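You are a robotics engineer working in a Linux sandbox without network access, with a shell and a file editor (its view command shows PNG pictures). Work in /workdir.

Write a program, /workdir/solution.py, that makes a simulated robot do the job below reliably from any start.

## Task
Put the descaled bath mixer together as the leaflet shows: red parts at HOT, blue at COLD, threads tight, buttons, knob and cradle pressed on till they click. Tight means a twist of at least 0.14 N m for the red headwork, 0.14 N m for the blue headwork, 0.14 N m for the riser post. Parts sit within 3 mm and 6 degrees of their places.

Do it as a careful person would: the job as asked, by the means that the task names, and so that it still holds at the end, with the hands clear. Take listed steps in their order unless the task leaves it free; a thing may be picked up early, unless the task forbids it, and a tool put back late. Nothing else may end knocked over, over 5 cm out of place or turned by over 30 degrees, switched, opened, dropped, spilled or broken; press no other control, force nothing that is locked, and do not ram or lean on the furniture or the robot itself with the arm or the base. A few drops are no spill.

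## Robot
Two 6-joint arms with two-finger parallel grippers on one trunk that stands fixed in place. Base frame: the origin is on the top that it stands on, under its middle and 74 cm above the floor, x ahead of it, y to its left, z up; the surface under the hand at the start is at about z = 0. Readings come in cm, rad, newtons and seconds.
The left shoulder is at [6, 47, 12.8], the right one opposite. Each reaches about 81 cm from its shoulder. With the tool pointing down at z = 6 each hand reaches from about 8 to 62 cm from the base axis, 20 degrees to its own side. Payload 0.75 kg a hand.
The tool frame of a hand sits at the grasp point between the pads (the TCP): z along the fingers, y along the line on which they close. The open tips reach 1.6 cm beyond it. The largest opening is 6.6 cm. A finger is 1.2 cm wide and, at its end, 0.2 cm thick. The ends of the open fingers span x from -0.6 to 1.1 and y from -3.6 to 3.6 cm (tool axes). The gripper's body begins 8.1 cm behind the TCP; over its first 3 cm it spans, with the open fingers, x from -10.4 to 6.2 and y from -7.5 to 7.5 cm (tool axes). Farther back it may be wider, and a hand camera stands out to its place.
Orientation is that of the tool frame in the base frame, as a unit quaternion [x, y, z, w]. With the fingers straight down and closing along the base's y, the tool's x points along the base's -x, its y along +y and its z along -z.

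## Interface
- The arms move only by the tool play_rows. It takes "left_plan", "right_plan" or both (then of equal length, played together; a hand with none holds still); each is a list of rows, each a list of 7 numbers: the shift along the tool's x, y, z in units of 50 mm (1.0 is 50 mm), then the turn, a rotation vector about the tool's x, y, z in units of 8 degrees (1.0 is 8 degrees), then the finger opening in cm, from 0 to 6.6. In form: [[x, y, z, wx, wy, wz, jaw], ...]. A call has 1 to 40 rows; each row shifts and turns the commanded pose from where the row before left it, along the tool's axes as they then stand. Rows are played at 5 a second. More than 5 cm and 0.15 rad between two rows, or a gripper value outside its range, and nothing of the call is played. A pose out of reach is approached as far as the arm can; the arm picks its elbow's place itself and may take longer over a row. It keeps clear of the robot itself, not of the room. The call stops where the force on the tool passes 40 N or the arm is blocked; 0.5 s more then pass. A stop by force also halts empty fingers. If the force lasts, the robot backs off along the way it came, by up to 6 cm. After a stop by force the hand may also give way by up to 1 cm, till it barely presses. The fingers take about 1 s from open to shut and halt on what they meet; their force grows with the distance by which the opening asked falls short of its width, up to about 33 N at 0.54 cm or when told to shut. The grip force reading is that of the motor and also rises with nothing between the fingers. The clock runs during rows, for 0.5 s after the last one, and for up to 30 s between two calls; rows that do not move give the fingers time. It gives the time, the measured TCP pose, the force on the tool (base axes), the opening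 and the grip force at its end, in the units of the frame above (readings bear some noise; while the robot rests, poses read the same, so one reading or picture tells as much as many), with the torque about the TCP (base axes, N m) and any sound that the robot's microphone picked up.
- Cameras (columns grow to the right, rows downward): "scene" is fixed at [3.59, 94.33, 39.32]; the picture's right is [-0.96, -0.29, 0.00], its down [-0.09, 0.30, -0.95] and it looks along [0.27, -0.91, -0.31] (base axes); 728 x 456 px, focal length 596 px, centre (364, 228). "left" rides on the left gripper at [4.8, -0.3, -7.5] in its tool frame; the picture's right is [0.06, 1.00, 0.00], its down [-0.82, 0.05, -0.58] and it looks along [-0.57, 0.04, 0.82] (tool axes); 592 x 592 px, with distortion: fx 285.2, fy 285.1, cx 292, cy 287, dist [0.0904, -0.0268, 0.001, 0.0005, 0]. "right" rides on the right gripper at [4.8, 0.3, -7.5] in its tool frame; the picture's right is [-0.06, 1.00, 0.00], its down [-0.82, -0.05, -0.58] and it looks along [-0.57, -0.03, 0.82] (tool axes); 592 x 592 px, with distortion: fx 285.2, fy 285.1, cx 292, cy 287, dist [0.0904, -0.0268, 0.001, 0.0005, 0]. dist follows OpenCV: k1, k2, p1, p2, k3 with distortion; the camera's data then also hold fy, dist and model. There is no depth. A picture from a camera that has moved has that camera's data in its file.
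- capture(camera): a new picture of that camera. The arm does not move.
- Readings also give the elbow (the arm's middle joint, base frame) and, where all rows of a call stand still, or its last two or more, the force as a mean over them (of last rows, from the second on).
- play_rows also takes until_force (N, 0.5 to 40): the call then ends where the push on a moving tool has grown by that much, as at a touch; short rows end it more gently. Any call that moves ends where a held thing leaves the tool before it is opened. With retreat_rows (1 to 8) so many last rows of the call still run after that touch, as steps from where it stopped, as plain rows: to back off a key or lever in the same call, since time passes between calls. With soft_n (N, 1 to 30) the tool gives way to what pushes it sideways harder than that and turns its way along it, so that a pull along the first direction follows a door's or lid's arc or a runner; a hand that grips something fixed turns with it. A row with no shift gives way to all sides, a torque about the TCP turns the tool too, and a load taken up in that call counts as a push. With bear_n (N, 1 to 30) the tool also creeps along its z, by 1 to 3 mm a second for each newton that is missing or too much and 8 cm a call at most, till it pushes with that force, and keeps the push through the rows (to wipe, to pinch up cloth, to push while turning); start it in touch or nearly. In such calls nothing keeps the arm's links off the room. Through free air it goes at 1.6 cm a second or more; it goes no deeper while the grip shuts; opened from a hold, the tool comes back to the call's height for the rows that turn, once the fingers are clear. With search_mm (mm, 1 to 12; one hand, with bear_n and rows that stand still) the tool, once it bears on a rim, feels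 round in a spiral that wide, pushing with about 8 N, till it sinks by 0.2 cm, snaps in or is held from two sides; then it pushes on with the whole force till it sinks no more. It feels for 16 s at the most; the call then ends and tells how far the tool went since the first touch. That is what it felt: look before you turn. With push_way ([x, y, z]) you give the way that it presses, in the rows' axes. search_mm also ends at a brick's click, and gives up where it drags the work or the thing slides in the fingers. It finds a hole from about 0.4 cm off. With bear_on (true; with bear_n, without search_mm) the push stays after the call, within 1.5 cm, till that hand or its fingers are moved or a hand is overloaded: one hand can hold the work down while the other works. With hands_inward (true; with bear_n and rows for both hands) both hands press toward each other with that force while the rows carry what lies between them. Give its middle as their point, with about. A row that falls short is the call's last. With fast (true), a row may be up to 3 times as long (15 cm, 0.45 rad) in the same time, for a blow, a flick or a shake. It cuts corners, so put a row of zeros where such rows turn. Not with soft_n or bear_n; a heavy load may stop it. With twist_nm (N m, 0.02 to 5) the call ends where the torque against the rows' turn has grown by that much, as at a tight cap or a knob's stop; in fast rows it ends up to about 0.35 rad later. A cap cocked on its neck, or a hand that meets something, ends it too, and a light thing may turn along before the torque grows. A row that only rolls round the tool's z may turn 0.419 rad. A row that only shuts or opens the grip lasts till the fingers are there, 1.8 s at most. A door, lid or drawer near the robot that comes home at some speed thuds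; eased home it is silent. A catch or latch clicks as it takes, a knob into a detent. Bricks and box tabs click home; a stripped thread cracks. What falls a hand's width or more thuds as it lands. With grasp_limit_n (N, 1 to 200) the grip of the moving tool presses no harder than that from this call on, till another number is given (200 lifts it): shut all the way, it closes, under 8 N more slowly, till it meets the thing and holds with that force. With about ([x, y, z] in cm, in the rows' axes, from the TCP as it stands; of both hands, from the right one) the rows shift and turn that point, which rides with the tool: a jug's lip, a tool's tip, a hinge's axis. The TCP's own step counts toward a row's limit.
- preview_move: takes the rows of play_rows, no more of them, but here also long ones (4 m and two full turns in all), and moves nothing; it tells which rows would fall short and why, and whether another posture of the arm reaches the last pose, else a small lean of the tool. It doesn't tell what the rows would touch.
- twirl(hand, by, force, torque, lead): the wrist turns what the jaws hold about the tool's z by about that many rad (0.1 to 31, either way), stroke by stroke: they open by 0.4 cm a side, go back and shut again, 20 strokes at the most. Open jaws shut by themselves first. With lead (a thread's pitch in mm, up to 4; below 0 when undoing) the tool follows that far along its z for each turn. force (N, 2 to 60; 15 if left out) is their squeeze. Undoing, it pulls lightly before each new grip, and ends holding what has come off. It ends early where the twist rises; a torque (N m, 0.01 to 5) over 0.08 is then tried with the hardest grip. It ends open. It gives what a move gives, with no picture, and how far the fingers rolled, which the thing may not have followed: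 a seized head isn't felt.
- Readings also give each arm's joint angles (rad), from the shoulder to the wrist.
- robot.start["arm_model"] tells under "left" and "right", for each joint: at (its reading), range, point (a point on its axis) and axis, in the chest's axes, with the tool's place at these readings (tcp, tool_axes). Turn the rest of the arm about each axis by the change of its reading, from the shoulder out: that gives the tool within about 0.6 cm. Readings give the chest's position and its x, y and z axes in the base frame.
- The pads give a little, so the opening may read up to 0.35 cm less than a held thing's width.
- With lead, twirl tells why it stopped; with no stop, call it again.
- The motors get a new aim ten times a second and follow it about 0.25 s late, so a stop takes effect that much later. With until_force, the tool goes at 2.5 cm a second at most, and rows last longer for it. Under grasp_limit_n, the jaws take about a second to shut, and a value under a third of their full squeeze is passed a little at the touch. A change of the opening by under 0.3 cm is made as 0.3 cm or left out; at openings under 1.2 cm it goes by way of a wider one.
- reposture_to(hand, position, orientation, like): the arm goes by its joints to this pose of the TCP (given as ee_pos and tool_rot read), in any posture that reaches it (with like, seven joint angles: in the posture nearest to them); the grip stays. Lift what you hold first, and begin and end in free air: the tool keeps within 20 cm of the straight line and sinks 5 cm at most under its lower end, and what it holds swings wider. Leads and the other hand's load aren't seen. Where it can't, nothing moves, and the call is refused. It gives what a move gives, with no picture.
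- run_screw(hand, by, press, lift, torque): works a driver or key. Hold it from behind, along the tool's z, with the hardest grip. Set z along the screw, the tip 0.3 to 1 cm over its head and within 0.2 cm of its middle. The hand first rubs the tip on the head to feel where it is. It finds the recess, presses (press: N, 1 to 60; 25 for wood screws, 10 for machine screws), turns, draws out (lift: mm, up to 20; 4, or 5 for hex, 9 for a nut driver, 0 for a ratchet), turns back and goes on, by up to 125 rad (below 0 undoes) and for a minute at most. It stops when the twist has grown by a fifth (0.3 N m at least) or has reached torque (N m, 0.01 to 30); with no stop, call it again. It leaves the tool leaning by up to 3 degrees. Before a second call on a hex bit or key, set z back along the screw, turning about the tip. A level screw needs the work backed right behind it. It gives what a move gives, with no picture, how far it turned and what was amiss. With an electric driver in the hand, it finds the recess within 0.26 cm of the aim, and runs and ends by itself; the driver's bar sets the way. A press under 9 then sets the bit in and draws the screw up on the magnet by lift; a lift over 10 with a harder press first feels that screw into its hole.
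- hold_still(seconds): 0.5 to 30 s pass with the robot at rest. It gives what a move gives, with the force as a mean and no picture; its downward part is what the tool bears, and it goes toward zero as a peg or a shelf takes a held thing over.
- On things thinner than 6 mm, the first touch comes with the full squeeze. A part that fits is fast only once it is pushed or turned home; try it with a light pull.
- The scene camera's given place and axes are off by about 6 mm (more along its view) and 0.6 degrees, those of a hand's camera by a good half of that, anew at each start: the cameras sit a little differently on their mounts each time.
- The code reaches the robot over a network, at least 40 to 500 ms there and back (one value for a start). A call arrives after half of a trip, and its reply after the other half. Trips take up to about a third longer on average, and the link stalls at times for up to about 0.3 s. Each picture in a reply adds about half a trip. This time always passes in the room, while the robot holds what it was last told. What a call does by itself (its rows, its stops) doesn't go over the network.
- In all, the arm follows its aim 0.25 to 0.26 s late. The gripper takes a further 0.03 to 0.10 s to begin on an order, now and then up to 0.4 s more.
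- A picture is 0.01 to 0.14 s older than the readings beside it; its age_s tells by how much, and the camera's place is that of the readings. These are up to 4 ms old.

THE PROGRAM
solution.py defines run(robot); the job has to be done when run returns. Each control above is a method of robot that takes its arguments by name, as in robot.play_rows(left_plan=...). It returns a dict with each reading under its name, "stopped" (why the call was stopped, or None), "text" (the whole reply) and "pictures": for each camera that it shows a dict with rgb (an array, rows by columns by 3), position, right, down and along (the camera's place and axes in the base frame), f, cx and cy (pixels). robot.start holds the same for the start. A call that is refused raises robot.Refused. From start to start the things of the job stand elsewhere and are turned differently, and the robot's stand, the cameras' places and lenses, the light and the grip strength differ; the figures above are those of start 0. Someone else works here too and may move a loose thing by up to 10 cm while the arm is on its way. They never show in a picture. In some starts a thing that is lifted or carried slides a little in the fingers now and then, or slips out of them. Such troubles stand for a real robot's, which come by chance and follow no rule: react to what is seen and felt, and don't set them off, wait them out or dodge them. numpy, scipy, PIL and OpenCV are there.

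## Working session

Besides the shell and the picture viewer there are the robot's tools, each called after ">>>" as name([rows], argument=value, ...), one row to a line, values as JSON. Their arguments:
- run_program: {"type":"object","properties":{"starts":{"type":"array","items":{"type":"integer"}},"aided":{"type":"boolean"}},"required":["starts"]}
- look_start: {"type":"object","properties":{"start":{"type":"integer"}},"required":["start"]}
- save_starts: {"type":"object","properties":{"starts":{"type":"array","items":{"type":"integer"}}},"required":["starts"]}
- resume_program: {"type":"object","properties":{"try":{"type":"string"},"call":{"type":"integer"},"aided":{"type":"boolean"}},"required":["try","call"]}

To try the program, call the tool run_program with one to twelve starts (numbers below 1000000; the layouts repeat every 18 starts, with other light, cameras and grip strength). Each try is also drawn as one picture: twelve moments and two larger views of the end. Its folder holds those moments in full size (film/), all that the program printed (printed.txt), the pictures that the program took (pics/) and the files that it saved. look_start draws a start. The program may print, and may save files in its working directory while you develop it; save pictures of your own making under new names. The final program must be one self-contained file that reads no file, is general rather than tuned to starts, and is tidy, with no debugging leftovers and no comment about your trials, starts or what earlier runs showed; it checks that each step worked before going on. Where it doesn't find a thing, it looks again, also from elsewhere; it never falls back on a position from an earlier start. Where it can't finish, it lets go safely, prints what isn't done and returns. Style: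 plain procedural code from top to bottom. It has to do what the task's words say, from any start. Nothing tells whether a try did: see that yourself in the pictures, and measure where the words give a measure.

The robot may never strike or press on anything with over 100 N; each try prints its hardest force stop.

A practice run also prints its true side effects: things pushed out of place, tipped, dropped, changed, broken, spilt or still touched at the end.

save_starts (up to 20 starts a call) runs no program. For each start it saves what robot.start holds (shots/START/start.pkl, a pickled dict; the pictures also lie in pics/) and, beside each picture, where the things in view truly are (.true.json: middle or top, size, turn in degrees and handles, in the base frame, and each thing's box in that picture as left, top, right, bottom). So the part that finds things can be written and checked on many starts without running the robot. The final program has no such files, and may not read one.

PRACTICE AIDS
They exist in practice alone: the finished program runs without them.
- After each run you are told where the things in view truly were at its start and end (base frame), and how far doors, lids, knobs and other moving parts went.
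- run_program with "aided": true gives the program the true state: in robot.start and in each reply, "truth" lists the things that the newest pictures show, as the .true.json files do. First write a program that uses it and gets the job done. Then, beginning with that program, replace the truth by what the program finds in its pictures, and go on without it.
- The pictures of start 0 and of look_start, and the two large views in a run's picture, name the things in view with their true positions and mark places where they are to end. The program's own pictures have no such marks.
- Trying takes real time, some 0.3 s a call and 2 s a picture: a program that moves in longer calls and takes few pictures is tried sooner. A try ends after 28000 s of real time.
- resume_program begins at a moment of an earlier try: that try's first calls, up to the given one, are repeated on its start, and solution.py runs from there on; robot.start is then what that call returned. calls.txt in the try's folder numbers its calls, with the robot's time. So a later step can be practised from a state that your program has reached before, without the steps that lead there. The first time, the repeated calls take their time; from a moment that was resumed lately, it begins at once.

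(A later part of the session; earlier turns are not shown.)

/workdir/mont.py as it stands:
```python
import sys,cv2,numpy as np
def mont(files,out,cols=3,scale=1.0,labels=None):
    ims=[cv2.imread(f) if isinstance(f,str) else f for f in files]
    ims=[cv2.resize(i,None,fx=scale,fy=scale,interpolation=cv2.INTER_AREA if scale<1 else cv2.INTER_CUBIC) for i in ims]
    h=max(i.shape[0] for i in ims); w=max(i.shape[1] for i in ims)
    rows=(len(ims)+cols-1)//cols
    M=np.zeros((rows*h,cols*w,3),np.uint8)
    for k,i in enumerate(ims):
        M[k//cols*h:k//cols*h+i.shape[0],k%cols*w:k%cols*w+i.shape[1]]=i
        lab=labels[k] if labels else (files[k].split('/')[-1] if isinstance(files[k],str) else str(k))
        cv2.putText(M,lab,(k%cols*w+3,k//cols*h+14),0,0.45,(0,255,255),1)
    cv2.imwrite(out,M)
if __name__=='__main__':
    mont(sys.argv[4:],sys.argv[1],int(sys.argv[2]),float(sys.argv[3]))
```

```bash
cd /workdir; cat runs/004*/printed.txt
```

```text
go left [33. 12. 18.] err [-0.21  0.43  0.04] [ 0.46  0.11 -0.11] F [-2.8, 4.1, -1.9] None []
[0.02, 0, 0, 0, 0, 0] 1 d [-0.01 -0.1   0.01] [0. 0. 0.] dq [ 2.  3.  0. -4.  0.  0.  2.] F [-3.5, 4.3, -0.5] 0.7
[0.02, 0, 0, 0, 0, 0] 1 d [ 0.11 -0.05 -0.  ] [0. 0. 0.] dq [ 1.  0.  0.  0.  0. -2.  2.] F [-2.1, 2.9, -1.0] 0.8
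[0.02, 0, 0, 0, 0, 0] 1 d [ 0.02 -0.04  0.01] [-0.   -0.11 -0.  ] dq [2. 0. 0. 0. 0. 0. 1.] F [-0.9, 2.1, -0.2] 0.7
[0.02, 0, 0, 0, 0, 0] 1 d [ 0.05 -0.08 -0.  ] [-0.    0.   -0.11] dq [2. 0. 0. 0. 0. 0. 2.] F [-1.0, 1.9, 0.0] 0.8
[0.02, 0, 0, 0, 0, 0] 1 d [ 0.04 -0.04 -0.  ] [0. 0. 0.] dq [2. 0. 0. 0. 0. 0. 2.] F [0.4, 0.6, 1.0] 0.7
[0.02, 0, 0, 0, 0, 0] 1 d [ 0.03 -0.02 -0.01] [0. 0. 0.] dq [ 0.  0.  0.  0.  0. -1.  2.] F [-0.6, 1.2, 0.7] 0.8
[0.02, 0, 0, 0, 0, 0] 1 d [ 0.08 -0.09  0.01] [ 0.11 -0.11 -0.  ] dq [3. 0. 0. 0. 0. 0. 1.] F [1.5, -1.7, 1.7] 0.7
[0.02, 0, 0, 0, 0, 0] 1 d [ 0.08 -0.01  0.12] [-0.11  0.11  0.  ] dq [ 2.  0.  0.  5.  0. -2.  2.] F [1.9, -1.6, 1.7] 0.8
[-0.02, 0, 0, 0, 0, 0] 1 d [0. 0. 0.] [0. 0. 0.] dq [0. 0. 0. 0. 0. 0. 2.] F [0.6, -1.5, 0.7] 0.7
[-0.02, 0, 0, 0, 0, 0] 1 d [0. 0. 0.] [0. 0. 0.] dq [0. 0. 0. 0. 0. 0. 0.] F [-0.5, 0.4, 0.5] 0.8
[-0.02, 0, 0, 0, 0, 0] 1 d [0. 0. 0.] [0. 0. 0.] dq [0. 0. 0. 0. 0. 0. 0.] F [-0.3, 0.9, -0.3] 0.7
[-0.02, 0, 0, 0, 0, 0] 1 d [0. 0. 0.] [0. 0. 0.] dq [0. 0. 0. 0. 0. 0. 0.] F [-0.8, 1.7, 0.1] 0.8
[-0.02, 0, 0, 0, 0, 0] 1 d [-0.13  0.12  0.  ] [0. 0. 0.] dq [-4.  0.  0. -1.  0.  0. -5.] F [-3.2, 2.4, -1.5] 0.7
[-0.02, 0, 0, 0, 0, 0] 1 d [-0.04  0.02  0.  ] [0. 0. 0.] dq [-1.  0.  0.  0.  0.  0. -2.] F [-2.9, 3.2, -1.8] 0.8
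[-0.02, 0, 0, 0, 0, 0] 1 d [-0.16 -0.07 -0.27] [ 0.23 -0.23  0.11] dq [-2.  0.  0. -9.  0.  2. -2.] F [-4.4, 4.2, -1.8] 0.7
[-0.02, 0, 0, 0, 0, 0] 1 d [-0.07  0.01  0.02] [0. 0. 0.] dq [-2.  2.  0. -2.  0.  0. -2.] F [-3.7, 3.2, -0.9] 0.8
[0, 0.02, 0, 0, 0, 0] 1 d [-0.05  0.04 -0.02] [0. 0. 0.] dq [-2.  0.  0.  0.  0.  0. -1.] F [-2.2, 2.5, -2.1] 0.7
[0, 0.02, 0, 0, 0, 0] 1 d [0. 0. 0.] [0. 0. 0.] dq [0. 0. 0. 0. 0. 0. 0.] F [-2.4, 3.8, -1.0] 0.8
[0, 0.02, 0, 0, 0, 0] 1 d [-0.07  0.06  0.01] [0. 0. 0.] dq [-1.  0.  0.  0.  0.  0. -2.] F [0.0, 0.7, 1.2] 0.7
[0, 0.02, 0, 0, 0, 0] 1 d [-0.04  0.04  0.02] [0. 0. 0.] dq [-2.  0.  0.  2.  0.  0. -2.] F [0.5, -2.3, 1.7] 0.8
[0, 0.02, 0, 0, 0, 0] 1 d [0.   0.14 0.16] [-0.11  0.23  0.  ] dq [-2.  0.  0.  5.  0.  0. -2.] F [1.9, -2.0, 1.2] 0.7
[0, 0.02, 0, 0, 0, 0] 1 d [-0.02  0.05  0.03] [0. 0. 0.] dq [-2.  0.  0.  0.  0.  0. -1.] F [0.8, -2.4, 1.7] 0.8
[0, 0.02, 0, 0, 0, 0] 1 d [-0.01  0.13  0.2 ] [-0.23  0.23  0.  ] dq [-1.  0.  0.  7.  0. -2. -2.] F [2.6, -3.9, 1.7] 0.7
[0, 0.02, 0, 0, 0, 0] 1 d [0.05 0.07 0.2 ] [-0.23  0.11  0.  ] dq [ 0.  0.  0.  5.  0. -2.  0.] F [2.4, -4.2, 1.6] 0.8
[0, -0.02, 0, 0, 0, 0] 1 d [-0.03  0.02  0.  ] [0. 0. 0.] dq [0. 0. 0. 0. 0. 0. 0.] F [1.0, -1.3, 0.4] 0.7
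[0, -0.02, 0, 0, 0, 0] 1 d [0. 0. 0.] [0. 0. 0.] dq [0. 0. 0. 0. 0. 0. 0.] F [-0.9, 0.3, -1.1] 0.8
[0, -0.02, 0, 0, 0, 0] 1 d [0. 0. 0.] [0. 0. 0.] dq [0. 0. 0. 0. 0. 0. 0.] F [-0.7, 2.8, -1.0] 0.7
[0, -0.02, 0, 0, 0, 0] 1 d [-0.04 -0.07 -0.15] [ 0.11 -0.11 -0.  ] dq [ 0.  0.  0. -3.  0.  0.  0.] F [-1.8, 3.1, -2.0] 0.8
[0, -0.02, 0, 0, 0, 0] 1 d [-0.01 -0.06 -0.14] [ 0.23 -0.11 -0.  ] dq [ 0.  0.  0. -4.  0.  2.  0.] F [-2.7, 2.8, -2.3] 0.7
[0, -0.02, 0, 0, 0, 0] 1 d [ 0.   -0.06 -0.06] [ 0.11 -0.11 -0.  ] dq [ 1.  0.  0. -3.  0.  0.  0.] F [-1.9, 3.6, -2.7] 0.8
[0, -0.02, 0, 0, 0, 0] 1 d [ 0.01 -0.16 -0.19] [ 0.11 -0.11 -0.  ] dq [ 2.  0.  0. -7.  0.  2.  3.] F [-3.6, 4.5, -1.7] 0.7
[0, -0.02, 0, 0, 0, 0] 1 d [-0.   -0.03 -0.08] [-0.   -0.11 -0.  ] dq [ 0.  0.  0. -2.  0.  1.  0.] F [-3.5, 5.3, -2.0] 0.8
[0, 0, 0.02, 0, 0, 0] 1 d [-0.01 -0.01  0.03] [0. 0. 0.] dq [ 0.  0.  0. -2.  0.  0.  0.] F [-1.7, 3.0, -1.4] 0.7
[0, 0, 0.02, 0, 0, 0] 1 d [ 0.   -0.01  0.02] [0. 0. 0.] dq [2. 1. 0. 0. 0. 0. 0.] F [-2.8, 3.3, -1.5] 0.8
[0, 0, 0.02, 0, 0, 0] 1 d [-0.04 -0.07 -0.  ] [ 0.23 -0.11 -0.  ] dq [ 0.  0.  0.  2.  0. -5.  0.] F [-1.2, 1.2, 1.2] 0.7
[0, 0, 0.02, 0, 0, 0] 1 d [-0.02 -0.11  0.01] [ 0.23 -0.11 -0.  ] dq [ 0.  0.  0.  0.  0. -3.  2.] F [0.8, -0.8, 1.4] 0.8
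[0, 0, 0.02, 0, 0, 0] 1 d [0.   0.   0.02] [0. 0. 0.] dq [0. 0. 0. 0. 0. 0. 0.] F [-0.1, -0.2, 0.4] 0.7
[0, 0, 0.02, 0, 0, 0] 1 d [-0.04 -0.02  0.08] [0. 0. 0.] dq [ 0.  0.  0.  0.  0. -4.  0.] F [-0.1, -0.7, 2.5] 0.8
[0, 0, 0.02, 0, 0, 0] 1 d [0.02 0.04 0.13] [0. 0. 0.] dq [ 0.  0.  0.  5.  0. -3.  0.] F [0.5, -1.2, 1.7] 0.7
[0, 0, 0.02, 0, 0, 0] 1 d [-0.01 -0.01  0.02] [0. 0. 0.] dq [ 0.  0.  0.  0.  0. -2.  0.] F [0.6, -0.3, 2.6] 0.8
[0, 0, -0.02, 0, 0, 0] 1 d [0. 0. 0.] [0. 0. 0.] dq [0. 0. 0. 0. 0. 0. 0.] F [0.8, -0.7, 1.5] 0.7
[0, 0, -0.02, 0, 0, 0] 1 d [0. 0. 0.] [0. 0. 0.] dq [0. 0. 0. 0. 0. 0. 0.] F [-0.8, 3.1, -0.5] 0.8
[0, 0, -0.02, 0, 0, 0] 1 d [ 0.04  0.02 -0.  ] [-0.11  0.    0.  ] dq [2. 0. 0. 0. 0. 2. 2.] F [-1.4, 2.4, -1.2] 0.7
[0, 0, -0.02, 0, 0, 0] 1 d [0. 0. 0.] [0. 0. 0.] dq [0. 0. 0. 0. 0. 0. 0.] F [-0.8, 1.5, -1.7] 0.8
[0, 0, -0.02, 0, 0, 0] 1 d [ 0.04 -0.   -0.  ] [-0.23  0.11  0.  ] dq [0. 2. 0. 0. 0. 3. 0.] F [-1.6, 3.6, -2.4] 0.7
[0, 0, -0.02, 0, 0, 0] 1 d [ 0.04  0.05 -0.01] [-0.11  0.23  0.  ] dq [0. 0. 0. 0. 0. 5. 0.] F [-3.7, 4.6, -2.3] 0.8
[0, 0, -0.02, 0, 0, 0] 1 d [ 0.06  0.08 -0.01] [-0.11  0.    0.  ] dq [0. 0. 0. 0. 0. 2. 0.] F [-2.8, 2.8, -2.1] 0.7
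[0, 0, -0.02, 0, 0, 0] 1 d [-0.03 -0.03 -0.15] [0. 0. 0.] dq [ 0.  0.  0. -5.  0.  4.  0.] F [-3.5, 3.8, -1.5] 0.8
[0.2, 0, 0, 0, 0, 0] 2 d [ 1.7  -0.18  1.16] [-1.03  0.8  -0.11] dq [ 33. -10.   0.  54.   0. -18.  35.] F [3.5, -5.5, 1.2] 0.9
[-0.2, 0, 0, 0, 0, 0] 2 d [-1.48  0.19 -1.27] [ 1.38 -1.03 -0.  ] dq [-30.   2.   0. -45.   0.  12. -30.] F [-3.9, 4.8, -1.8] 1.0
[0.2, 0, 0, 0, 0, 0] 2 d [ 1.38 -0.21  1.12] [-1.26  0.92  0.  ] dq [ 28.   0.   0.  38.  -2. -10.  28.] F [4.0, -4.5, 1.8] 0.9
[-0.2, 0, 0, 0, 0, 0] 2 d [-1.37  0.26 -1.13] [ 1.15 -0.92 -0.  ] dq [-30.   0.   0. -38.   2.  10. -30.] F [-3.6, 3.5, -2.1] 1.0
[0, 0.2, 0, 0, 0, 0] 2 d [-0.34  1.58  1.22] [-1.26  1.15  0.  ] dq [-28. -13.   0.  57.   0. -15. -28.] F [2.7, -5.1, 1.2] 0.9
[0, -0.2, 0, 0, 0, 0] 2 d [ 0.21 -1.47 -1.31] [ 1.26 -1.15 -0.  ] dq [ 25.  13.   0. -59.   0.  17.  25.] F [-2.2, 4.4, -1.5] 1.0
[0, 0.2, 0, 0, 0, 0] 2 d [-0.07  1.45  1.25] [-1.26  1.15  0.  ] dq [-23. -14.   0.  61.   0. -17. -23.] F [4.3, -5.2, 1.7] 0.9
[0, -0.2, 0, 0, 0, 0] 2 d [-0.05 -1.39 -1.33] [ 1.26 -1.15 -0.  ] dq [ 19.  15.   0. -66.   0.  19.  19.] F [-3.1, 4.1, -2.1] 1.0
[0, 0, 0.2, 0, 0, 0] 2 d [-0.12 -0.26  1.55] [ 0.46 -0.23 -0.  ] dq [  2.   9.   0.  38.   0. -56.   2.] F [1.1, -0.4, 1.6] 0.9
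[0, 0, -0.2, 0, 0, 0] 2 d [ 0.2   0.14 -1.03] [-0.8   0.57  0.  ] dq [  2.   2.   0. -35.   0.  54.   2.] F [-2.2, 2.7, -1.9] 1.0
[0, 0, 0.2, 0, 0, 0] 2 d [-0.14 -0.16  1.14] [ 0.69 -0.46 -0.  ] dq [  0.  -2.   0.  39.   0. -54.   0.] F [1.3, -0.3, 1.9] 0.9
[0, 0, -0.2, 0, 0, 0] 2 d [ 0.12  0.14 -1.16] [-0.8   0.46  0.  ] dq [  0.   2.   0. -40.   0.  54.   0.] F [-2.0, 3.8, -1.9] 1.0
[0, 0, 0, 0.125, 0, 0] 1 d [-0.1  -0.2  -0.02] [ 0.69 -0.34 -0.  ] dq [  0.   0.   0.   0.   1. -10.   0.] F [0.8, -2.5, 1.3] 0.7
[0, 0, 0, 0.125, 0, 0] 1 d [ 0.07 -0.14  0.45] [ 0.8   0.69 -0.  ] dq [ -4.   0.   0.  15.  16. -21.  -5.] F [2.0, -4.5, 0.6] 0.8
[0, 0, 0, 0.125, 0, 0] 1 d [-0.06 -0.07  0.21] [0.46 0.   0.  ] dq [ -3.   0.   0.   7.   7. -12.  -6.] F [3.2, -4.3, 0.9] 0.7
[0, 0, 0, -0.125, 0, 0] 1 d [-0.02  0.09 -0.  ] [-0.23  0.    0.11] dq [ 0.  0.  0.  0. -4.  3.  0.] F [1.2, -1.3, -0.6] 0.8
[0, 0, 0, -0.125, 0, 0] 1 d [ 0.05  0.27 -0.21] [-0.92  0.   -0.  ] dq [  2.   0.   0.  -7. -12.  19.   4.] F [-1.2, 1.4, -2.0] 0.7
[0, 0, 0, -0.125, 0, 0] 1 d [-0.01  0.02 -0.33] [-0.46 -0.46 -0.  ] dq [  3.   0.   0. -12.  -8.  14.   3.] F [-1.6, 3.9, -1.9] 0.9
[0, 0, 0, 0, 0.125, 0] 1 d [ 0.14 -0.01 -0.29] [-0.11  0.46  0.  ] dq [ 0.  0.  0. -9.  6. 14.  0.] F [-2.4, 3.6, -1.7] 0.7
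[0, 0, 0, 0, 0.125, 0] 1 d [ 0.09 -0.07 -0.19] [0.  0.8 0. ] dq [ -2.   5.   0. -14.  11.  18.  -3.] F [-4.1, 4.1, -2.3] 0.8
[0, 0, 0, 0, 0.125, 0] 1 d [ 0.05 -0.04 -0.05] [0.12 1.15 0.  ] dq [ -7.   9.   0. -14.  16.  17.  -7.] F [-3.0, 4.6, -2.2] 0.7
[0, 0, 0, 0, -0.125, 0] 1 d [-0.2   0.05  0.05] [-0.   -0.46 -0.  ] dq [ 0.  0.  0.  0. -7. -7.  0.] F [-0.6, -0.5, -0.2] 0.8
[0, 0, 0, 0, -0.125, 0] 1 d [-0.17 -0.1   0.04] [-0.23 -1.03 -0.01] dq [  6.   0.   0.   4. -16. -10.   7.] F [1.1, -2.5, 1.8] 0.7
[0, 0, 0, 0, -0.125, 0] 1 d [ 0.   -0.05  0.53] [-0.23 -0.69 -0.  ] dq [  7.   0.   0.  16. -12. -21.   7.] F [2.6, -2.7, 1.4] 0.8
[0, 0, 0, 0, 0, 0.125] 1 d [0.02 0.02 0.05] [-0.   -0.    0.69] dq [  0.   0.   0.   3.   0.  -2. -12.] F [1.0, -2.7, 0.7] 0.7
[0, 0, 0, 0, 0, 0.125] 1 d [0.01 0.01 0.  ] [-0.12 -0.    0.69] dq [  0.   0.   0.   0.   0.   2. -14.] F [0.9, -1.4, -0.5] 0.8
[0, 0, 0, 0, 0, 0.125] 1 d [0.01 0.01 0.  ] [0.   0.11 1.15] dq [  0.   0.   0.   0.   0.   0. -18.] F [2.4, -1.7, 0.4] 0.8
[0, 0, 0, 0, 0, -0.125] 1 d [0. 0. 0.] [-0.   -0.11 -0.46] dq [0. 0. 0. 0. 0. 0. 7.] F [0.8, -1.5, -0.2] 0.7
[0, 0, 0, 0, 0, -0.125] 1 d [0. 0. 0.] [ 0.    0.01 -0.92] dq [ 0.  0.  0.  0.  0.  0. 16.] F [1.7, -1.0, -0.6] 0.7
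[0, 0, 0, 0, 0, -0.125] 1 d [0. 0. 0.] [ 0.    0.01 -0.92] dq [ 0.  0.  0.  0.  0.  0. 17.] F [1.9, -2.2, 0.2] 0.8
```

View /workdir/runs/004_start0/film.png

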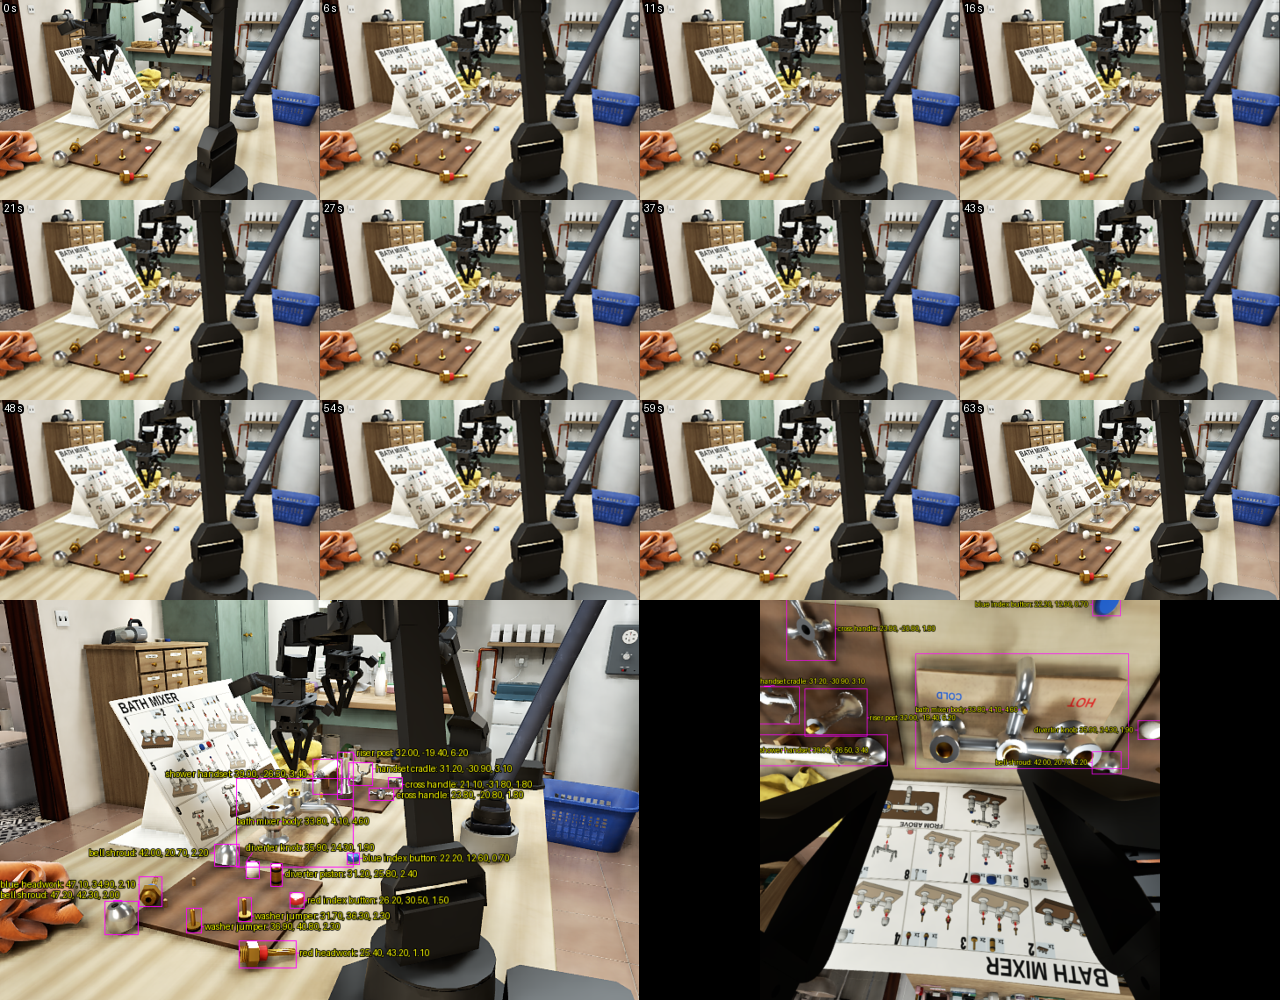

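```bash
cd /workdir
cat > kin.py <<'E'
import numpy as np
from scipy.spatial.transform import Rotation as Rot
np.set_printoptions(precision=2,suppress=True,linewidth=170)
DOWN=np.array([[-1.,0,0],[0,1,0],[0,0,-1]])
def Rz(a): c,s=np.cos(a),np.sin(a); return np.array([[c,-s,0],[s,c,0],[0,0,1]])
def Ry(a): c,s=np.cos(a),np.sin(a); return np.array([[c,0,s],[0,1,0],[-s,0,c]])
def Rx(a): c,s=np.cos(a),np.sin(a); return np.array([[1,0,0],[0,c,-s],[0,s,c]])
rad=np.radians; deg=np.degrees
def rv(R): return Rot.from_matrix(R).as_rotvec()
def ex(v): return Rot.from_rotvec(v).as_matrix()
SH={'left':np.array([6,47,12.8]),'right':np.array([6,-47,12.8])}
SG={'left':np.array([-1,1,1,-1,1,-1.]),'right':np.ones(6)}
LO=np.array([-3.05,-1.81,0.035,-3.05,-1.83,-3.05]); HI=np.array([3.05,1.22,3.1,3.05,2.2,3.05])
UP=np.array([5.955,0,30.]); FORE=30.; HAND=19.975
def jq(h,r): return np.array(r[h+'_joint angles'])[[0,1,3,4,5,6]]*SG[h]
def fk(h,q,jac=False):
    R1=Rz(q[0]); R2=R1@Ry(q[1]); e=SH[h]+R2@UP; R3=R2@Ry(q[2]); w=e+FORE*R3[:,2]
    R4=R3@Rz(q[3]); R5=R4@Ry(q[4]); R=R5@Rz(q[5]); p=w+HAND*R[:,2]
    if not jac: return p,R
    ax=np.array([R1[:,2],R1[:,1],R1[:,1],R3[:,2],R4[:,1],R[:,2]]); pts=np.array([SH[h],SH[h],e,w,w,w])
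    return p,R,np.vstack([np.cross(ax,p-pts).T,ax.T])
def ik(h,p,R,near=None):
    w=p-HAND*R[:,2]-SH[h]; q1=np.arctan2(w[1],w[0]); r=np.hypot(w[0],w[1]); d=np.linalg.norm(w)
    L=np.linalg.norm(UP); a=np.arctan2(UP[0],UP[2]); c=(d*d-L*L-FORE**2)/(2*L*FORE)
    if abs(c)>1: return None
    b=np.arccos(c); q2=np.arctan2(r,w[2])-np.arctan2(FORE*np.sin(b),L+FORE*c)-a; q3=b+a
    M=(Rz(q1)@Ry(q2+q3)).T@R
    q=np.array([q1,q2,q3,np.arctan2(M[1,2],M[0,2]),np.arccos(np.clip(M[2,2],-1,1)),np.arctan2(M[2,1],-M[2,0])])
    if (q<LO).any() or (q>HI).any(): return None
    return q
def pose(h,r): return np.array(r[h+'_ee_pos']),Rot.from_quat(r[h+'_tool_rot']).as_matrix()
CAMP={'left':np.array([4.8,-0.3,-7.5]),'right':np.array([4.8,0.3,-7.5])}
E
cat > dev0.py <<'E'
import sys,time,pickle; sys.path.insert(0,'/workdir')
from kin import *
class S: pass
def init(robot):
    S.robot=robot; S.r=robot.start; S.jaw={h:S.r[h+'_opening'] for h in SH}; S.cmd={h:pose(h,S.r) for h in SH}; S.log=[]; S.t0=time.time(); S.n=0
    S.truth=robot.start.get('truth')
def rec(kind,h,r,**k):
    d={a:b for a,b in r.items() if a not in('pictures',)}; d.update(kind=kind,h=h,cmd=dict(S.cmd),wall=time.time()-S.t0,**k); S.log.append(d)
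    if 'truth' in r: S.truth=r['truth']
def done(): pickle.dump(S.log,open('log.pkl','wb')); print('wall',time.time()-S.t0)
def send(h,poses,jaw=None,**k):
    if jaw is not None: S.jaw[h]=jaw
    p0,R0=S.cmd[h]; rows=[]
    for p,R in poses:
        rows.append([float(x) for x in list(R0.T@(p-p0)/5)+list(deg(rv(R0.T@R))/8)+[S.jaw[h]]]); p0,R0=p,R
    for i in range(0,len(rows),40):
        S.r=S.robot.play_rows(**{h+'_plan':rows[i:i+40]},**k)
        if S.r['stopped']: break
    S.cmd[h]=(p0,R0); rec('play',h,S.r,k=k); return S.r
def goq(h,q1,**k):
    q0=ik(h,*S.cmd[h]); n=1
    while True:
        P=[fk(h,q0+(q1-q0)*i/n) for i in range(n+1)]
        if all(np.linalg.norm(a[0]-b[0])<3.5 and np.linalg.norm(rv(a[1].T@b[1]))<0.13 for a,b in zip(P,P[1:])): break
        n+=1
    return send(h,P[1:],**k)
def line(h,p1,R1,step=3.5,**k):
    p0,R0=S.cmd[h]; v=rv(R0.T@R1); p1=np.array(p1,float); n=max(1,int(np.ceil(max(np.linalg.norm(p1-p0)/step,np.linalg.norm(v)/0.13))))
    return send(h,[(p0+(p1-p0)*i/n,R0@ex(v*i/n)) for i in range(1,n+1)],**k)
def snap(h,tag=''):
    r=S.robot.capture(camera=h); pic=r['pictures'][h]
    import cv2; cv2.imwrite(f'im{S.n:03d}.png',pic['rgb'][:,:,::-1])
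    rec('pic',h,r,tag=tag,file=f'im{S.n:03d}.png',cam={a:b for a,b in pic.items() if a!='rgb'},state={a:b for a,b in S.r.items() if a not in('pictures','text','truth')}); S.n+=1
    return pic
def viewpose(h,target,yaw,tilt,dist,aim=0):
    R=Rz(rad(yaw))@Ry(rad(-tilt))@DOWN
    a=rad(35-aim); d=R@np.array([-np.sin(a),0,np.cos(a)])
    return np.array(target)-d*dist-R@CAMP[h],R
def clearz(p,R):
    pts=np.array([[x,y,z] for x in(-10.4,6.2) for y in(-7.5,7.5) for z in(-8.1,-11)]+[[0,y,1.6] for y in(-3.6,3.6)])
    return (p+pts@R.T)
def thing(name,k=0): return [t for t in S.truth if name in t['name']][k]
E
cat > solution.py <<'E'
import sys; sys.path.insert(0,'/workdir')
from dev0 import *
def run(robot):
    init(robot)
    m=thing('mixer body'); c=np.array(m['centre'])
    park={'left':np.array([22,42,26.]),'right':np.array([22,-42,26.])}
    rng=np.random.default_rng(1)
    for h in SH: goq(h,ik(h,park[h],DOWN))
    for h in SH:
        V=[]
        while len(V)<22:
            t=c+np.array([rng.uniform(-3,3),rng.uniform(-8,8),2])
            p,R=viewpose(h,t,rng.uniform(-150,150),rng.uniform(-25,30),rng.uniform(14,26),rng.uniform(10,25))
            q=ik(h,p,R); P=clearz(p,R)
            if q is None or q[2]<0.45 or q[4]<0.4 or q[4]>2.1 or abs(q[3])>1.4 or P[:,2].min()<12.5 or (P[:,0]-0.5*P[:,2]).max()>42 or P[:,0].min()<10: continue
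            V.append(q)
        V.sort(key=lambda q:q[5])
        for q in V:
            qm=(ik(h,*S.cmd[h])+q)/2; p,R=fk(h,qm)
            if clearz(p,R)[:,2].min()<13:
                q2=ik(h,p+[0,0,3],R)
                if q2 is not None: goq(h,q2)
            goq(h,q); snap(h)
        goq(h,ik(h,park[h],DOWN))
    done()
E
python3 - <<'E'
import pickle
from kin import *
for s in (0,1,5):
  d=pickle.load(open(f'shots/{s}/start.pkl','rb'))
  for h in SH:
    q=jq(h,d); p,R=fk(h,q); p1,R1=pose(h,d); print(p-p1,deg(rv(R.T@R1)),(ik(h,p1,R1)-q)*1000)
E
```

```text
[-0.01  0.01 -0.04] [-0.03 -0.07 -0.  ] [-0.75 -0.17 -1.23  1.    0.61 -0.72]
[ 0.01 -0.02 -0.06] [-0.11 -0.08  0.07] [ 0.56 -1.38  0.39 -0.4  -1.39  1.54]
[-0.02 -0.01  0.06] [-0.11 -0.09 -0.02] [-0.72  0.14  1.75  2.42 -1.5  -0.63]
[-0.01 -0.01 -0.01] [-0.06 -0.11  0.  ] [ 0.33 -1.    1.35 -0.9  -2.35  0.18]
[0.03 0.03 0.  ] [-0.03 -0.12 -0.  ] [-2.18 -0.44  0.7   1.92 -1.16 -1.97]
[-0.   -0.02  0.05] [0.07 0.   0.  ] [ 0.46  1.18 -0.38 -0.66  0.2   0.32]
```

>>> run_program(starts=[0,2,11], aided=true)

```text
start 0: the program ran to its end; ended at 87 s after 94 calls; force stops 0; side effects: none; picture: runs/005_start0/film.png
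truly, at the start (base frame, cm): bath mixer body middle [33.8, 4.1, 4.6], turned -94.0 degrees; washer jumper middle [31.7, 36.3, 2.3], turned -176.0 degrees; bell shroud middle [47.2, 42.3, 2.0], turned -56.0 degrees; washer jumper middle [36.9, 40.8, 2.3], turned -4.0 degrees; bell shroud middle [42.0, 20.7, 2.2], turned 9.0 degrees; diverter piston middle [31.2, 25.8, 2.4], turned -102.0 degrees; cross handle middle [23.8, -20.8, 1.8], turned -172.0 degrees; cross handle middle [21.1, -31.8, 1.8], turned -76.0 degrees; shower handset middle [39.0, -26.5, 3.4], turned -94.0 degrees; red headwork middle [25.4, 43.2, 1.1], turned 128.0 degrees; red index button middle [26.2, 30.5, 1.5], turned 33.0 degrees; blue headwork middle [47.1, 34.9, 2.1], turned -26.0 degrees; blue index button middle [22.2, 12.6, 0.7], turned -145.0 degrees; diverter knob middle [35.9, 24.3, 1.9], turned 179.0 degrees; riser post middle [32.0, -19.4, 6.2], turned -94.0 degrees; handset cradle middle [31.2, -30.9, 3.1], turned -94.0 degrees
truly, at the end (base frame, cm): bath mixer body middle [33.8, 4.1, 4.6], turned -94.0 degrees; washer jumper middle [31.7, 36.3, 2.3], turned -176.0 degrees; bell shroud middle [47.2, 42.3, 2.0], turned -56.0 degrees; washer jumper middle [36.9, 40.8, 2.3], turned -4.0 degrees; bell shroud middle [42.0, 20.7, 2.2], turned 9.0 degrees; diverter piston middle [31.2, 25.8, 2.4], turned -102.0 degrees; cross handle middle [23.8, -20.8, 1.8], turned -172.0 degrees; cross handle middle [21.1, -31.8, 1.8], turned -76.0 degrees; shower handset middle [39.0, -26.5, 3.4], turned -94.0 degrees; red headwork middle [25.4, 43.2, 1.1], turned 128.0 degrees; red index button middle [26.2, 30.5, 1.5], turned 33.0 degrees; blue headwork middle [47.1, 34.9, 2.1], turned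 -26.0 degrees; blue index button middle [22.2, 12.6, 0.7], turned -145.0 degrees; diverter knob middle [35.9, 24.3, 1.9], turned 179.0 degrees; riser post middle [32.0, -19.4, 6.2], turned -94.0 degrees; handset cradle middle [31.2, -30.9, 3.1], turned -94.0 degrees
wall 197.88400769233704

start 2: the program ran to its end; ended at 140 s after 93 calls; force stops 0; side effects: none; picture: runs/005_start2/film.png
truly, at the start (base frame, cm): bath mixer body middle [27.8, -1.1, 4.6], turned 117.0 degrees; washer jumper middle [10.0, 22.6, 0.6], turned -71.0 degrees; bell shroud middle [20.6, 33.4, 2.4], turned -147.0 degrees; washer jumper middle [16.1, 25.6, 2.3], turned -76.0 degrees; bell shroud middle [23.4, 23.9, 2.4], turned 115.0 degrees; diverter piston middle [28.5, 35.2, 2.4], turned 140.0 degrees; cross handle middle [28.4, -25.8, 1.8], turned 162.0 degrees; cross handle middle [30.9, -39.4, 1.8], turned 155.0 degrees; shower handset middle [45.9, -29.8, 3.4], turned -76.0 degrees; red headwork middle [33.3, 33.6, 1.3], turned 40.0 degrees; red index button middle [13.7, 19.5, 1.1], turned -45.0 degrees; blue headwork middle [31.7, 25.5, 4.2], turned -76.0 degrees; blue index button middle [16.2, 14.4, 1.5], turned 90.0 degrees; diverter knob middle [24.1, 17.6, 1.9], turned -76.0 degrees; riser post middle [37.0, -25.3, 6.2], turned -76.0 degrees; handset cradle middle [39.9, -36.4, 3.1], turned -76.0 degrees
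truly, at the end (base frame, cm): bath mixer body middle [27.8, -1.1, 4.6], turned 117.0 degrees; washer jumper middle [10.0, 22.6, 0.6], turned -71.0 degrees; bell shroud middle [20.6, 33.4, 2.4], turned -147.0 degrees; washer jumper middle [16.1, 25.6, 2.3], turned -76.0 degrees; bell shroud middle [23.4, 23.9, 2.4], turned 115.0 degrees; diverter piston middle [28.5, 35.2, 2.4], turned 140.0 degrees; cross handle middle [28.4, -25.8, 1.8], turned 162.0 degrees; cross handle middle [30.9, -39.4, 1.8], turned 155.0 degrees; shower handset middle [45.9, -29.8, 3.4], turned -76.0 degrees; red headwork middle [33.3, 33.6, 1.3], turned 40.0 degrees; red index button middle [13.7, 19.5, 1.1], turned -45.0 degrees; blue headwork middle [31.7, 25.5, 4.2], turned -76.0 degrees; blue index button middle [16.2, 14.4, 1.5], turned 90.0 degrees; diverter knob middle [24.1, 17.6, 1.9], turned -76.0 degrees; riser post middle [37.0, -25.3, 6.2], turned -76.0 degrees; handset cradle middle [39.9, -36.4, 3.1], turned -76.0 degrees
wall 280.8951828479767

start 11: the program ran to its end; ended at 86 s after 94 calls; force stops 0; side effects: none; picture: runs/005_start11/film.png
truly, at the start (base frame, cm): bath mixer body middle [25.8, 0.8, 4.6], turned -90.0 degrees; washer jumper middle [30.5, 36.8, 2.3], turned 128.0 degrees; bell shroud middle [24.2, 40.5, 2.0], turned 26.0 degrees; washer jumper middle [29.1, 29.9, 2.3], turned 138.0 degrees; bell shroud middle [41.3, 31.9, 2.4], turned 98.0 degrees; diverter piston middle [35.3, 20.6, 2.4], turned -121.0 degrees; cross handle middle [20.7, -24.5, 1.8], turned -91.0 degrees; shower handset middle [35.6, -29.9, 3.4], turned -96.0 degrees; red headwork middle [35.8, 39.5, 2.1], turned 127.0 degrees; red index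 button middle [24.9, 28.8, 1.5], turned 110.0 degrees; blue headwork middle [40.3, 21.3, 2.1], turned -140.0 degrees; blue index button middle [23.8, 19.2, 1.1], turned 121.0 degrees; diverter knob middle [32.0, 22.2, 1.9], turned -96.0 degrees; riser post middle [29.2, -23.3, 2.1], turned 95.0 degrees; handset cradle middle [27.6, -34.0, 3.1], turned -96.0 degrees; bath mixer leaflet middle [53.5, -8.1, 13.3], turned -94.0 degrees
truly, at the end (base frame, cm): bath mixer body middle [25.8, 0.8, 4.6], turned -90.0 degrees; washer jumper middle [30.5, 36.8, 2.3], turned 128.0 degrees; bell shroud middle [24.2, 40.5, 2.0], turned 26.0 degrees; washer jumper middle [29.1, 29.9, 2.3], turned 138.0 degrees; bell shroud middle [41.3, 31.9, 2.4], turned 98.0 degrees; diverter piston middle [35.3, 20.6, 2.4], turned -121.0 degrees; cross handle middle [20.7, -24.5, 1.8], turned -91.0 degrees; cross handle middle [17.7, -33.6, 1.8], turned 127.0 degrees; shower handset middle [35.6, -29.9, 3.4], turned -96.0 degrees; red headwork middle [35.8, 39.5, 2.1], turned 127.0 degrees; red index button middle [24.9, 28.8, 1.5], turned 110.0 degrees; blue headwork middle [40.3, 21.3, 2.1], turned -140.0 degrees; blue index button middle [23.8, 19.2, 1.1], turned 121.0 degrees; diverter knob middle [32.0, 22.2, 1.9], turned -96.0 degrees; riser post middle [29.2, -23.3, 2.1], turned 95.0 degrees; handset cradle middle [27.6, -34.0, 3.1], turned -96.0 degrees
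wall 193.32223057746887
```

```bash
cd /workdir; ls runs
```

```text
002_start1
003_start0
004_start0
005_start0
005_start11
005_start2
```

```bash
cd /workdir
python3 - <<'E'
import pickle
from kin import *
for s in (0,2,11):
  L=pickle.load(open(f'runs/005_start{s}/log.pkl','rb'))
  D={'left':[],'right':[]}; prev={}
  t=0;w=0; wp=[];wq=[]
  for d in L:
    if d['kind']=='play':
        h=d['h']; qc=ik(h,*d['cmd'][h]); q=jq(h,d); 
        p,R,J=fk(h,q,True); J[:3]/=100
        tau=J.T@np.r_[d[h+'_ft_force'],d[h+'_torque']]
        if h in prev: D[h].append(np.r_[(qc-q)*1000,np.sign(q-prev[h]),tau])
        prev[h]=q; wq.append((d['time']-t,d['wall']-w)); t=d['time']
        if d['stopped'] or 'short' in d['text']: print(d['stopped'],d['text'][:300])
    else: wp.append(d['wall']-w)
    w=d['wall']
  print(s,'pic',np.mean(wp),'play',np.polyfit(*np.array(wq).T,1),np.max(wq,0))
  for h in D:
    A=np.array(D[h])
    for j in range(6):
        a=A[A[:,6+j]>0]; b=A[A[:,6+j]<0]
        print(h,j,'+ %5.1f %4.1f  - %5.1f %4.1f'%(np.median(a[:,j]),a[:,j].std(),np.median(b[:,j]),b[:,j].std()),' tau %.2f %.2f'%(np.median(a[:,12+j]),np.median(b[:,12+j])), 'fit',np.polyfit(A[:,j]/1000,A[:,12+j],1))
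E
python3 - <<'E'
from mont import *
mont([f'runs/005_start0/im{s:03d}.png' for s in (0,4,8,12,16,20,24,30,38)],'v/a.png',3,1)
E
```

```text
0 pic 1.110230413350192 play [1.71 0.01] [5.   8.48]
left 0 +   6.0  2.1  -  -1.9  1.4  tau 0.03 -0.13 fit [22.9  -0.09]
left 1 +   5.3  4.0  - -34.5  9.3  tau 0.73 0.05 fit [14.12  0.47]
left 2 +   8.0  6.7  -  -6.9  8.9  tau -1.48 1.81 fit [-101.41    0.43]
left 3 +  -4.6  3.2  - -16.2  2.3  tau -0.03 -0.01 fit [-4.99 -0.08]
left 4 +   4.8  6.1  -  -5.4  4.3  tau 1.22 -1.01 fit [33.24  0.15]
left 5 +   7.5  4.1  -  -4.9  2.9  tau -0.01 0.00 fit [-0.01 -0.  ]
right 0 +   3.9  1.7  -  -0.6  7.4  tau -0.07 -0.12 fit [ 2.31 -0.1 ]
right 1 +  16.2  7.0  - -21.0  8.2  tau 0.64 -0.39 fit [25.19  0.2 ]
right 2 +   4.9  6.2  -  -9.7 12.1  tau -1.75 1.80 fit [-90.52  -0.52]
right 3 +   1.1  2.7  -  -7.3  5.2  tau -0.03 0.06 fit [-6.   -0.02]
right 4 +  10.8  7.1  -  -1.3  5.3  tau 1.31 -1.19 fit [49.9  -0.03]
right 5 +   6.9  3.6  -   9.4 12.5  tau -0.01 -0.01 fit [-0.21 -0.01]
2 pic 1.825579285621643 play [ 1.81 -1.06] [ 6.8 10.7]
left 0 +   4.4  4.2  -  -0.8  1.8  tau -0.00 -0.06 fit [26.75  0.01]
left 1 +  10.6  7.0  - -29.9  7.8  tau 0.84 -0.37 fit [22.55  0.34]
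left 2 +  11.3  3.9  -  -9.3  6.4  tau -1.72 1.98 fit [-136.16    0.27]
left 3 +  -0.0  5.1  -  -8.5  3.0  tau -0.01 0.03 fit [-6.76  0.  ]
left 4 +   2.4  3.9  -  -8.5  3.4  tau 1.22 -1.13 fit [55.81  0.09]
left 5 +   4.7  2.6  - -12.1  6.8  tau -0.01 0.03 fit [-1.24 -0.  ]
right 0 +   1.5  1.7  -  -2.5  5.2  tau -0.19 0.02 fit [-21.39  -0.05]
right 1 +  10.2  2.9  - -23.6  8.6  tau 0.73 -0.30 fit [28.25  0.34]
right 2 +  12.0  4.2  -  -6.8  5.0  tau -1.61 1.97 fit [-154.29    0.6 ]
right 3 +   7.6  2.8  -  -2.2  5.3  tau 0.12 0.07 fit [-0.3   0.07]
right 4 +   3.8  3.2  - -10.0  4.1  tau 1.33 -1.06 fit [100.09   0.48]
right 5 +   5.1  3.1  -   3.7  4.2  tau -0.02 0.03 fit [-2.69  0.  ]
11 pic 1.098133379762823 play [ 1.75 -0.1 ] [4.8  8.47]
left 0 +   5.0  2.9  -  -1.7  1.6  tau -0.07 0.02 fit [-13.21  -0.02]
left 1 +  14.3  4.8  - -26.8  7.8  tau 0.67 -0.02 fit [14.61  0.43]
left 2 +   7.7  6.0  - -13.8  9.1  tau -1.52 1.82 fit [-91.1    0.09]
left 3 +   0.6  3.9  -  -7.8  3.3  tau -0.01 -0.03 fit [-4.45 -0.02]
left 4 +   3.5  6.8  -  -7.2  4.6  tau 1.12 -0.93 fit [63.14  0.24]
left 5 +   3.8  3.0  - -11.0  5.8  tau -0.01 0.01 fit [-0.46 -0.01]
right 0 +   1.9  1.4  -  -2.3  4.9  tau 0.01 -0.10 fit [ 5.92 -0.05]
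right 1 +  13.5  5.4  - -29.0  9.8  tau 0.72 -0.32 fit [19.5  0.2]
right 2 +  11.9  9.1  -  -8.9 10.6  tau -1.83 1.88 fit [-92.55   0.27]
right 3 +   7.9  3.1  -   0.2  4.8  tau -0.06 0.08 fit [-9.19  0.05]
right 4 +   3.9  6.0  -  -7.7  6.7  tau 1.34 -1.12 fit [90.17  0.26]
right 5 +   6.0  3.1  -   3.6  6.3  tau -0.01 -0.02 fit [-1.65 -0.01]
```

View /workdir/v/a.png

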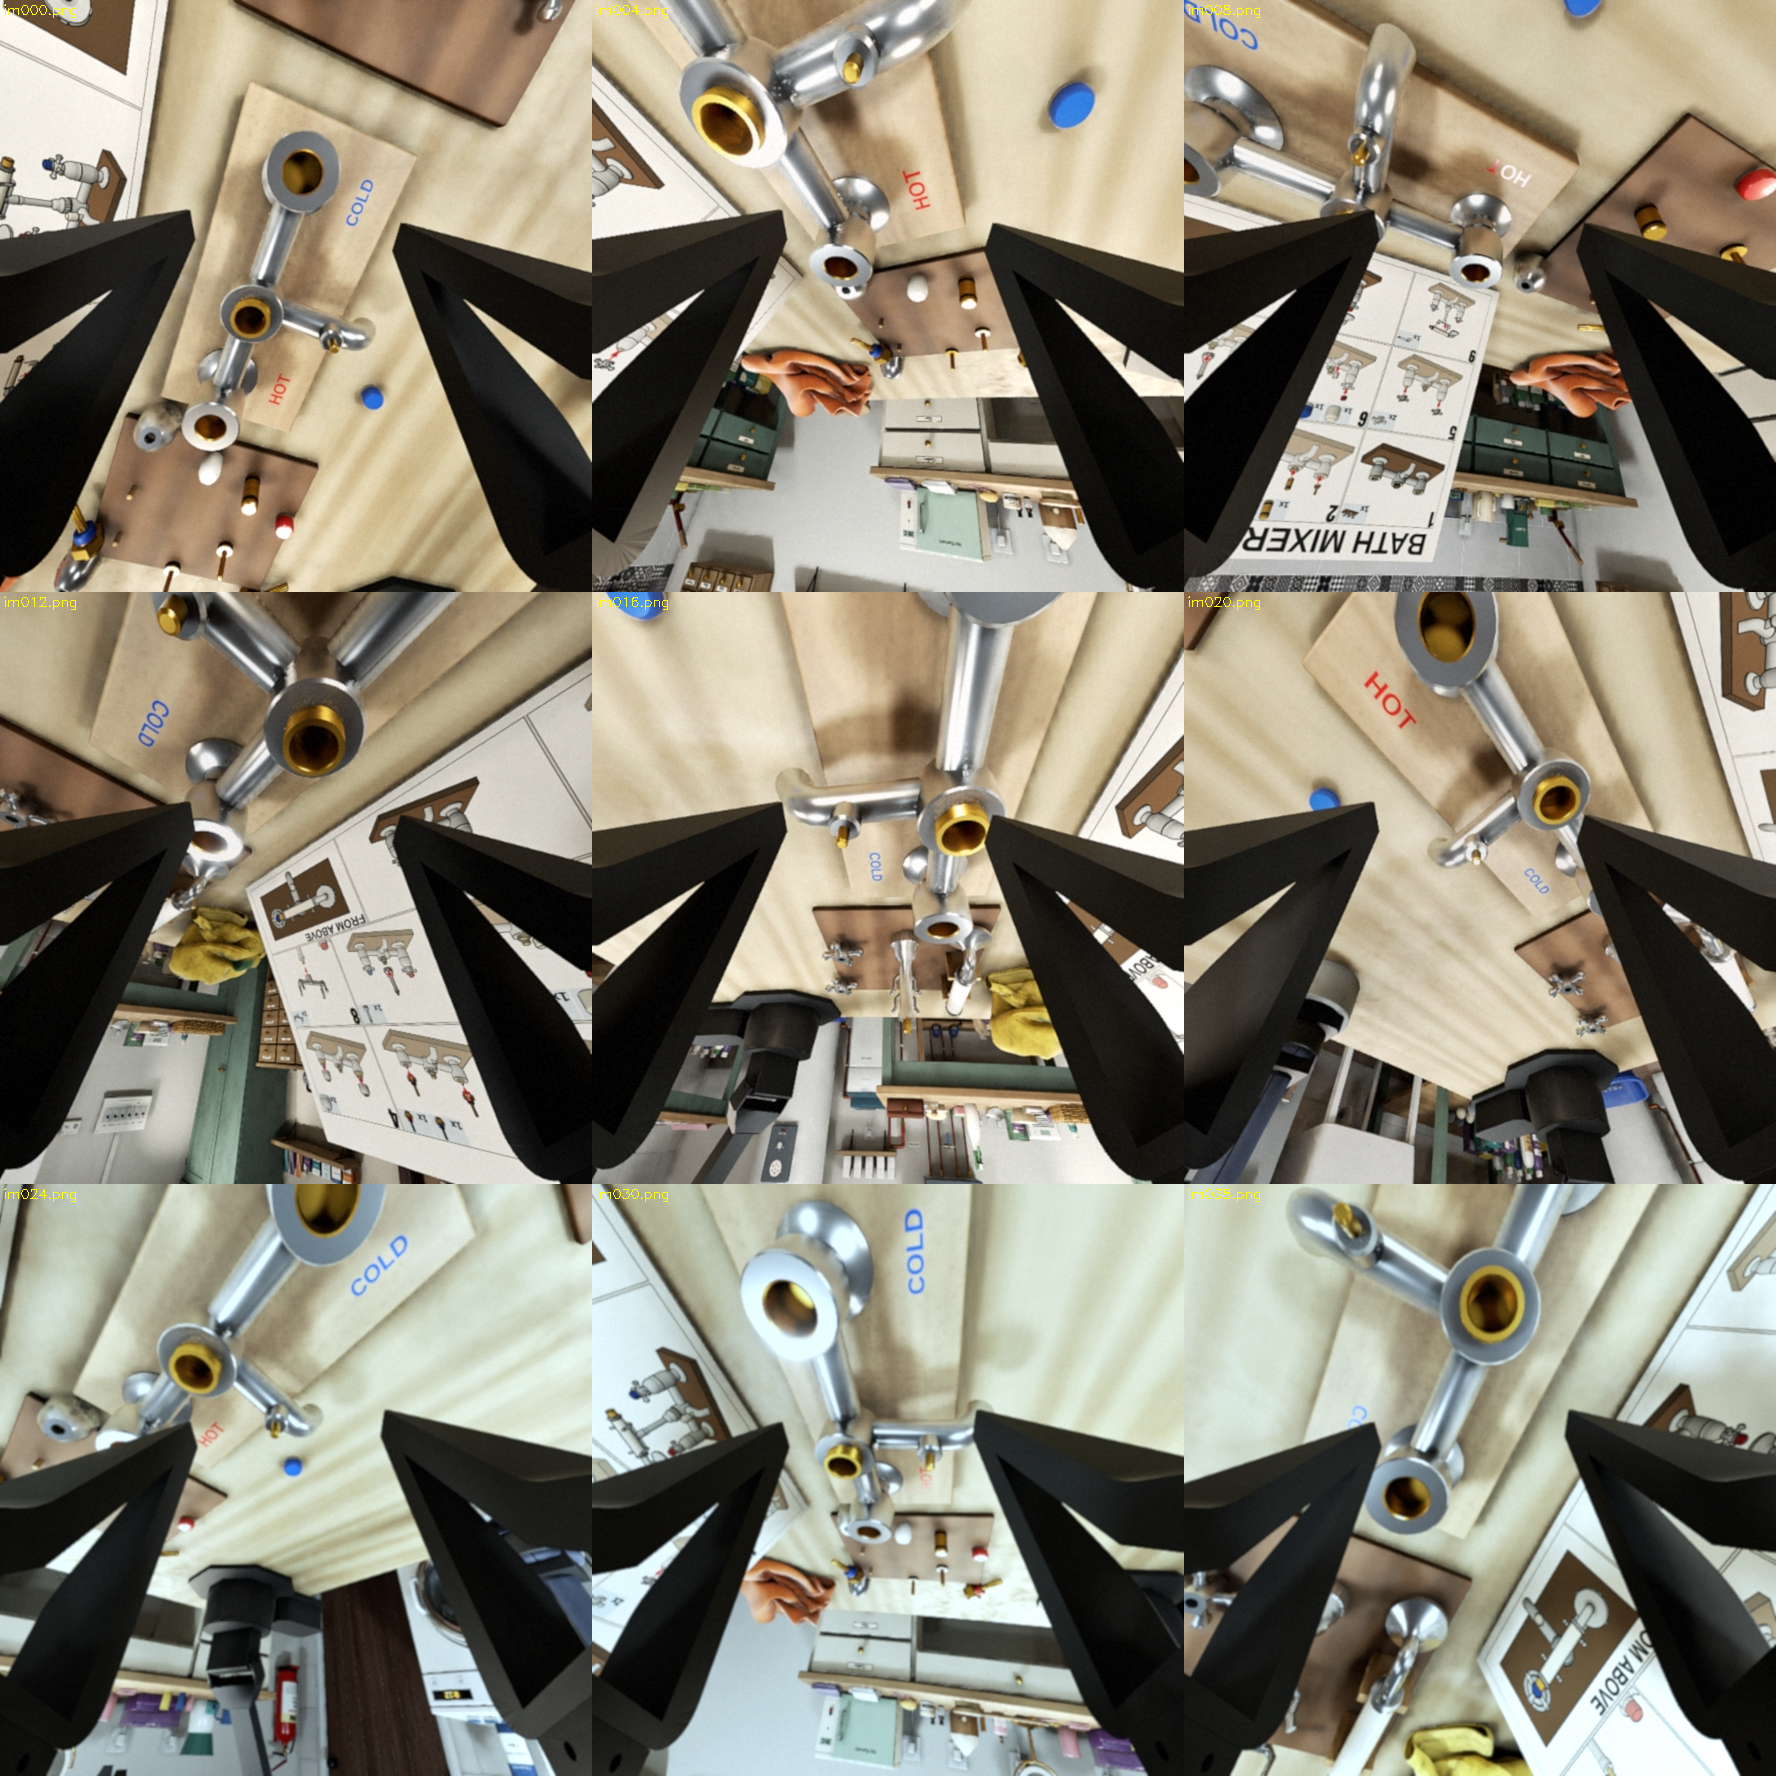

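```bash
cd /workdir; python3 - <<'E'
from mont import *
mont([cv2.imread(f'shots/{s}/pics/000_{"left" if s%3 else "right"}.png')[:270] for s in range(18)],'v/a.png',3,1)
E
```

```text
(no output)
```

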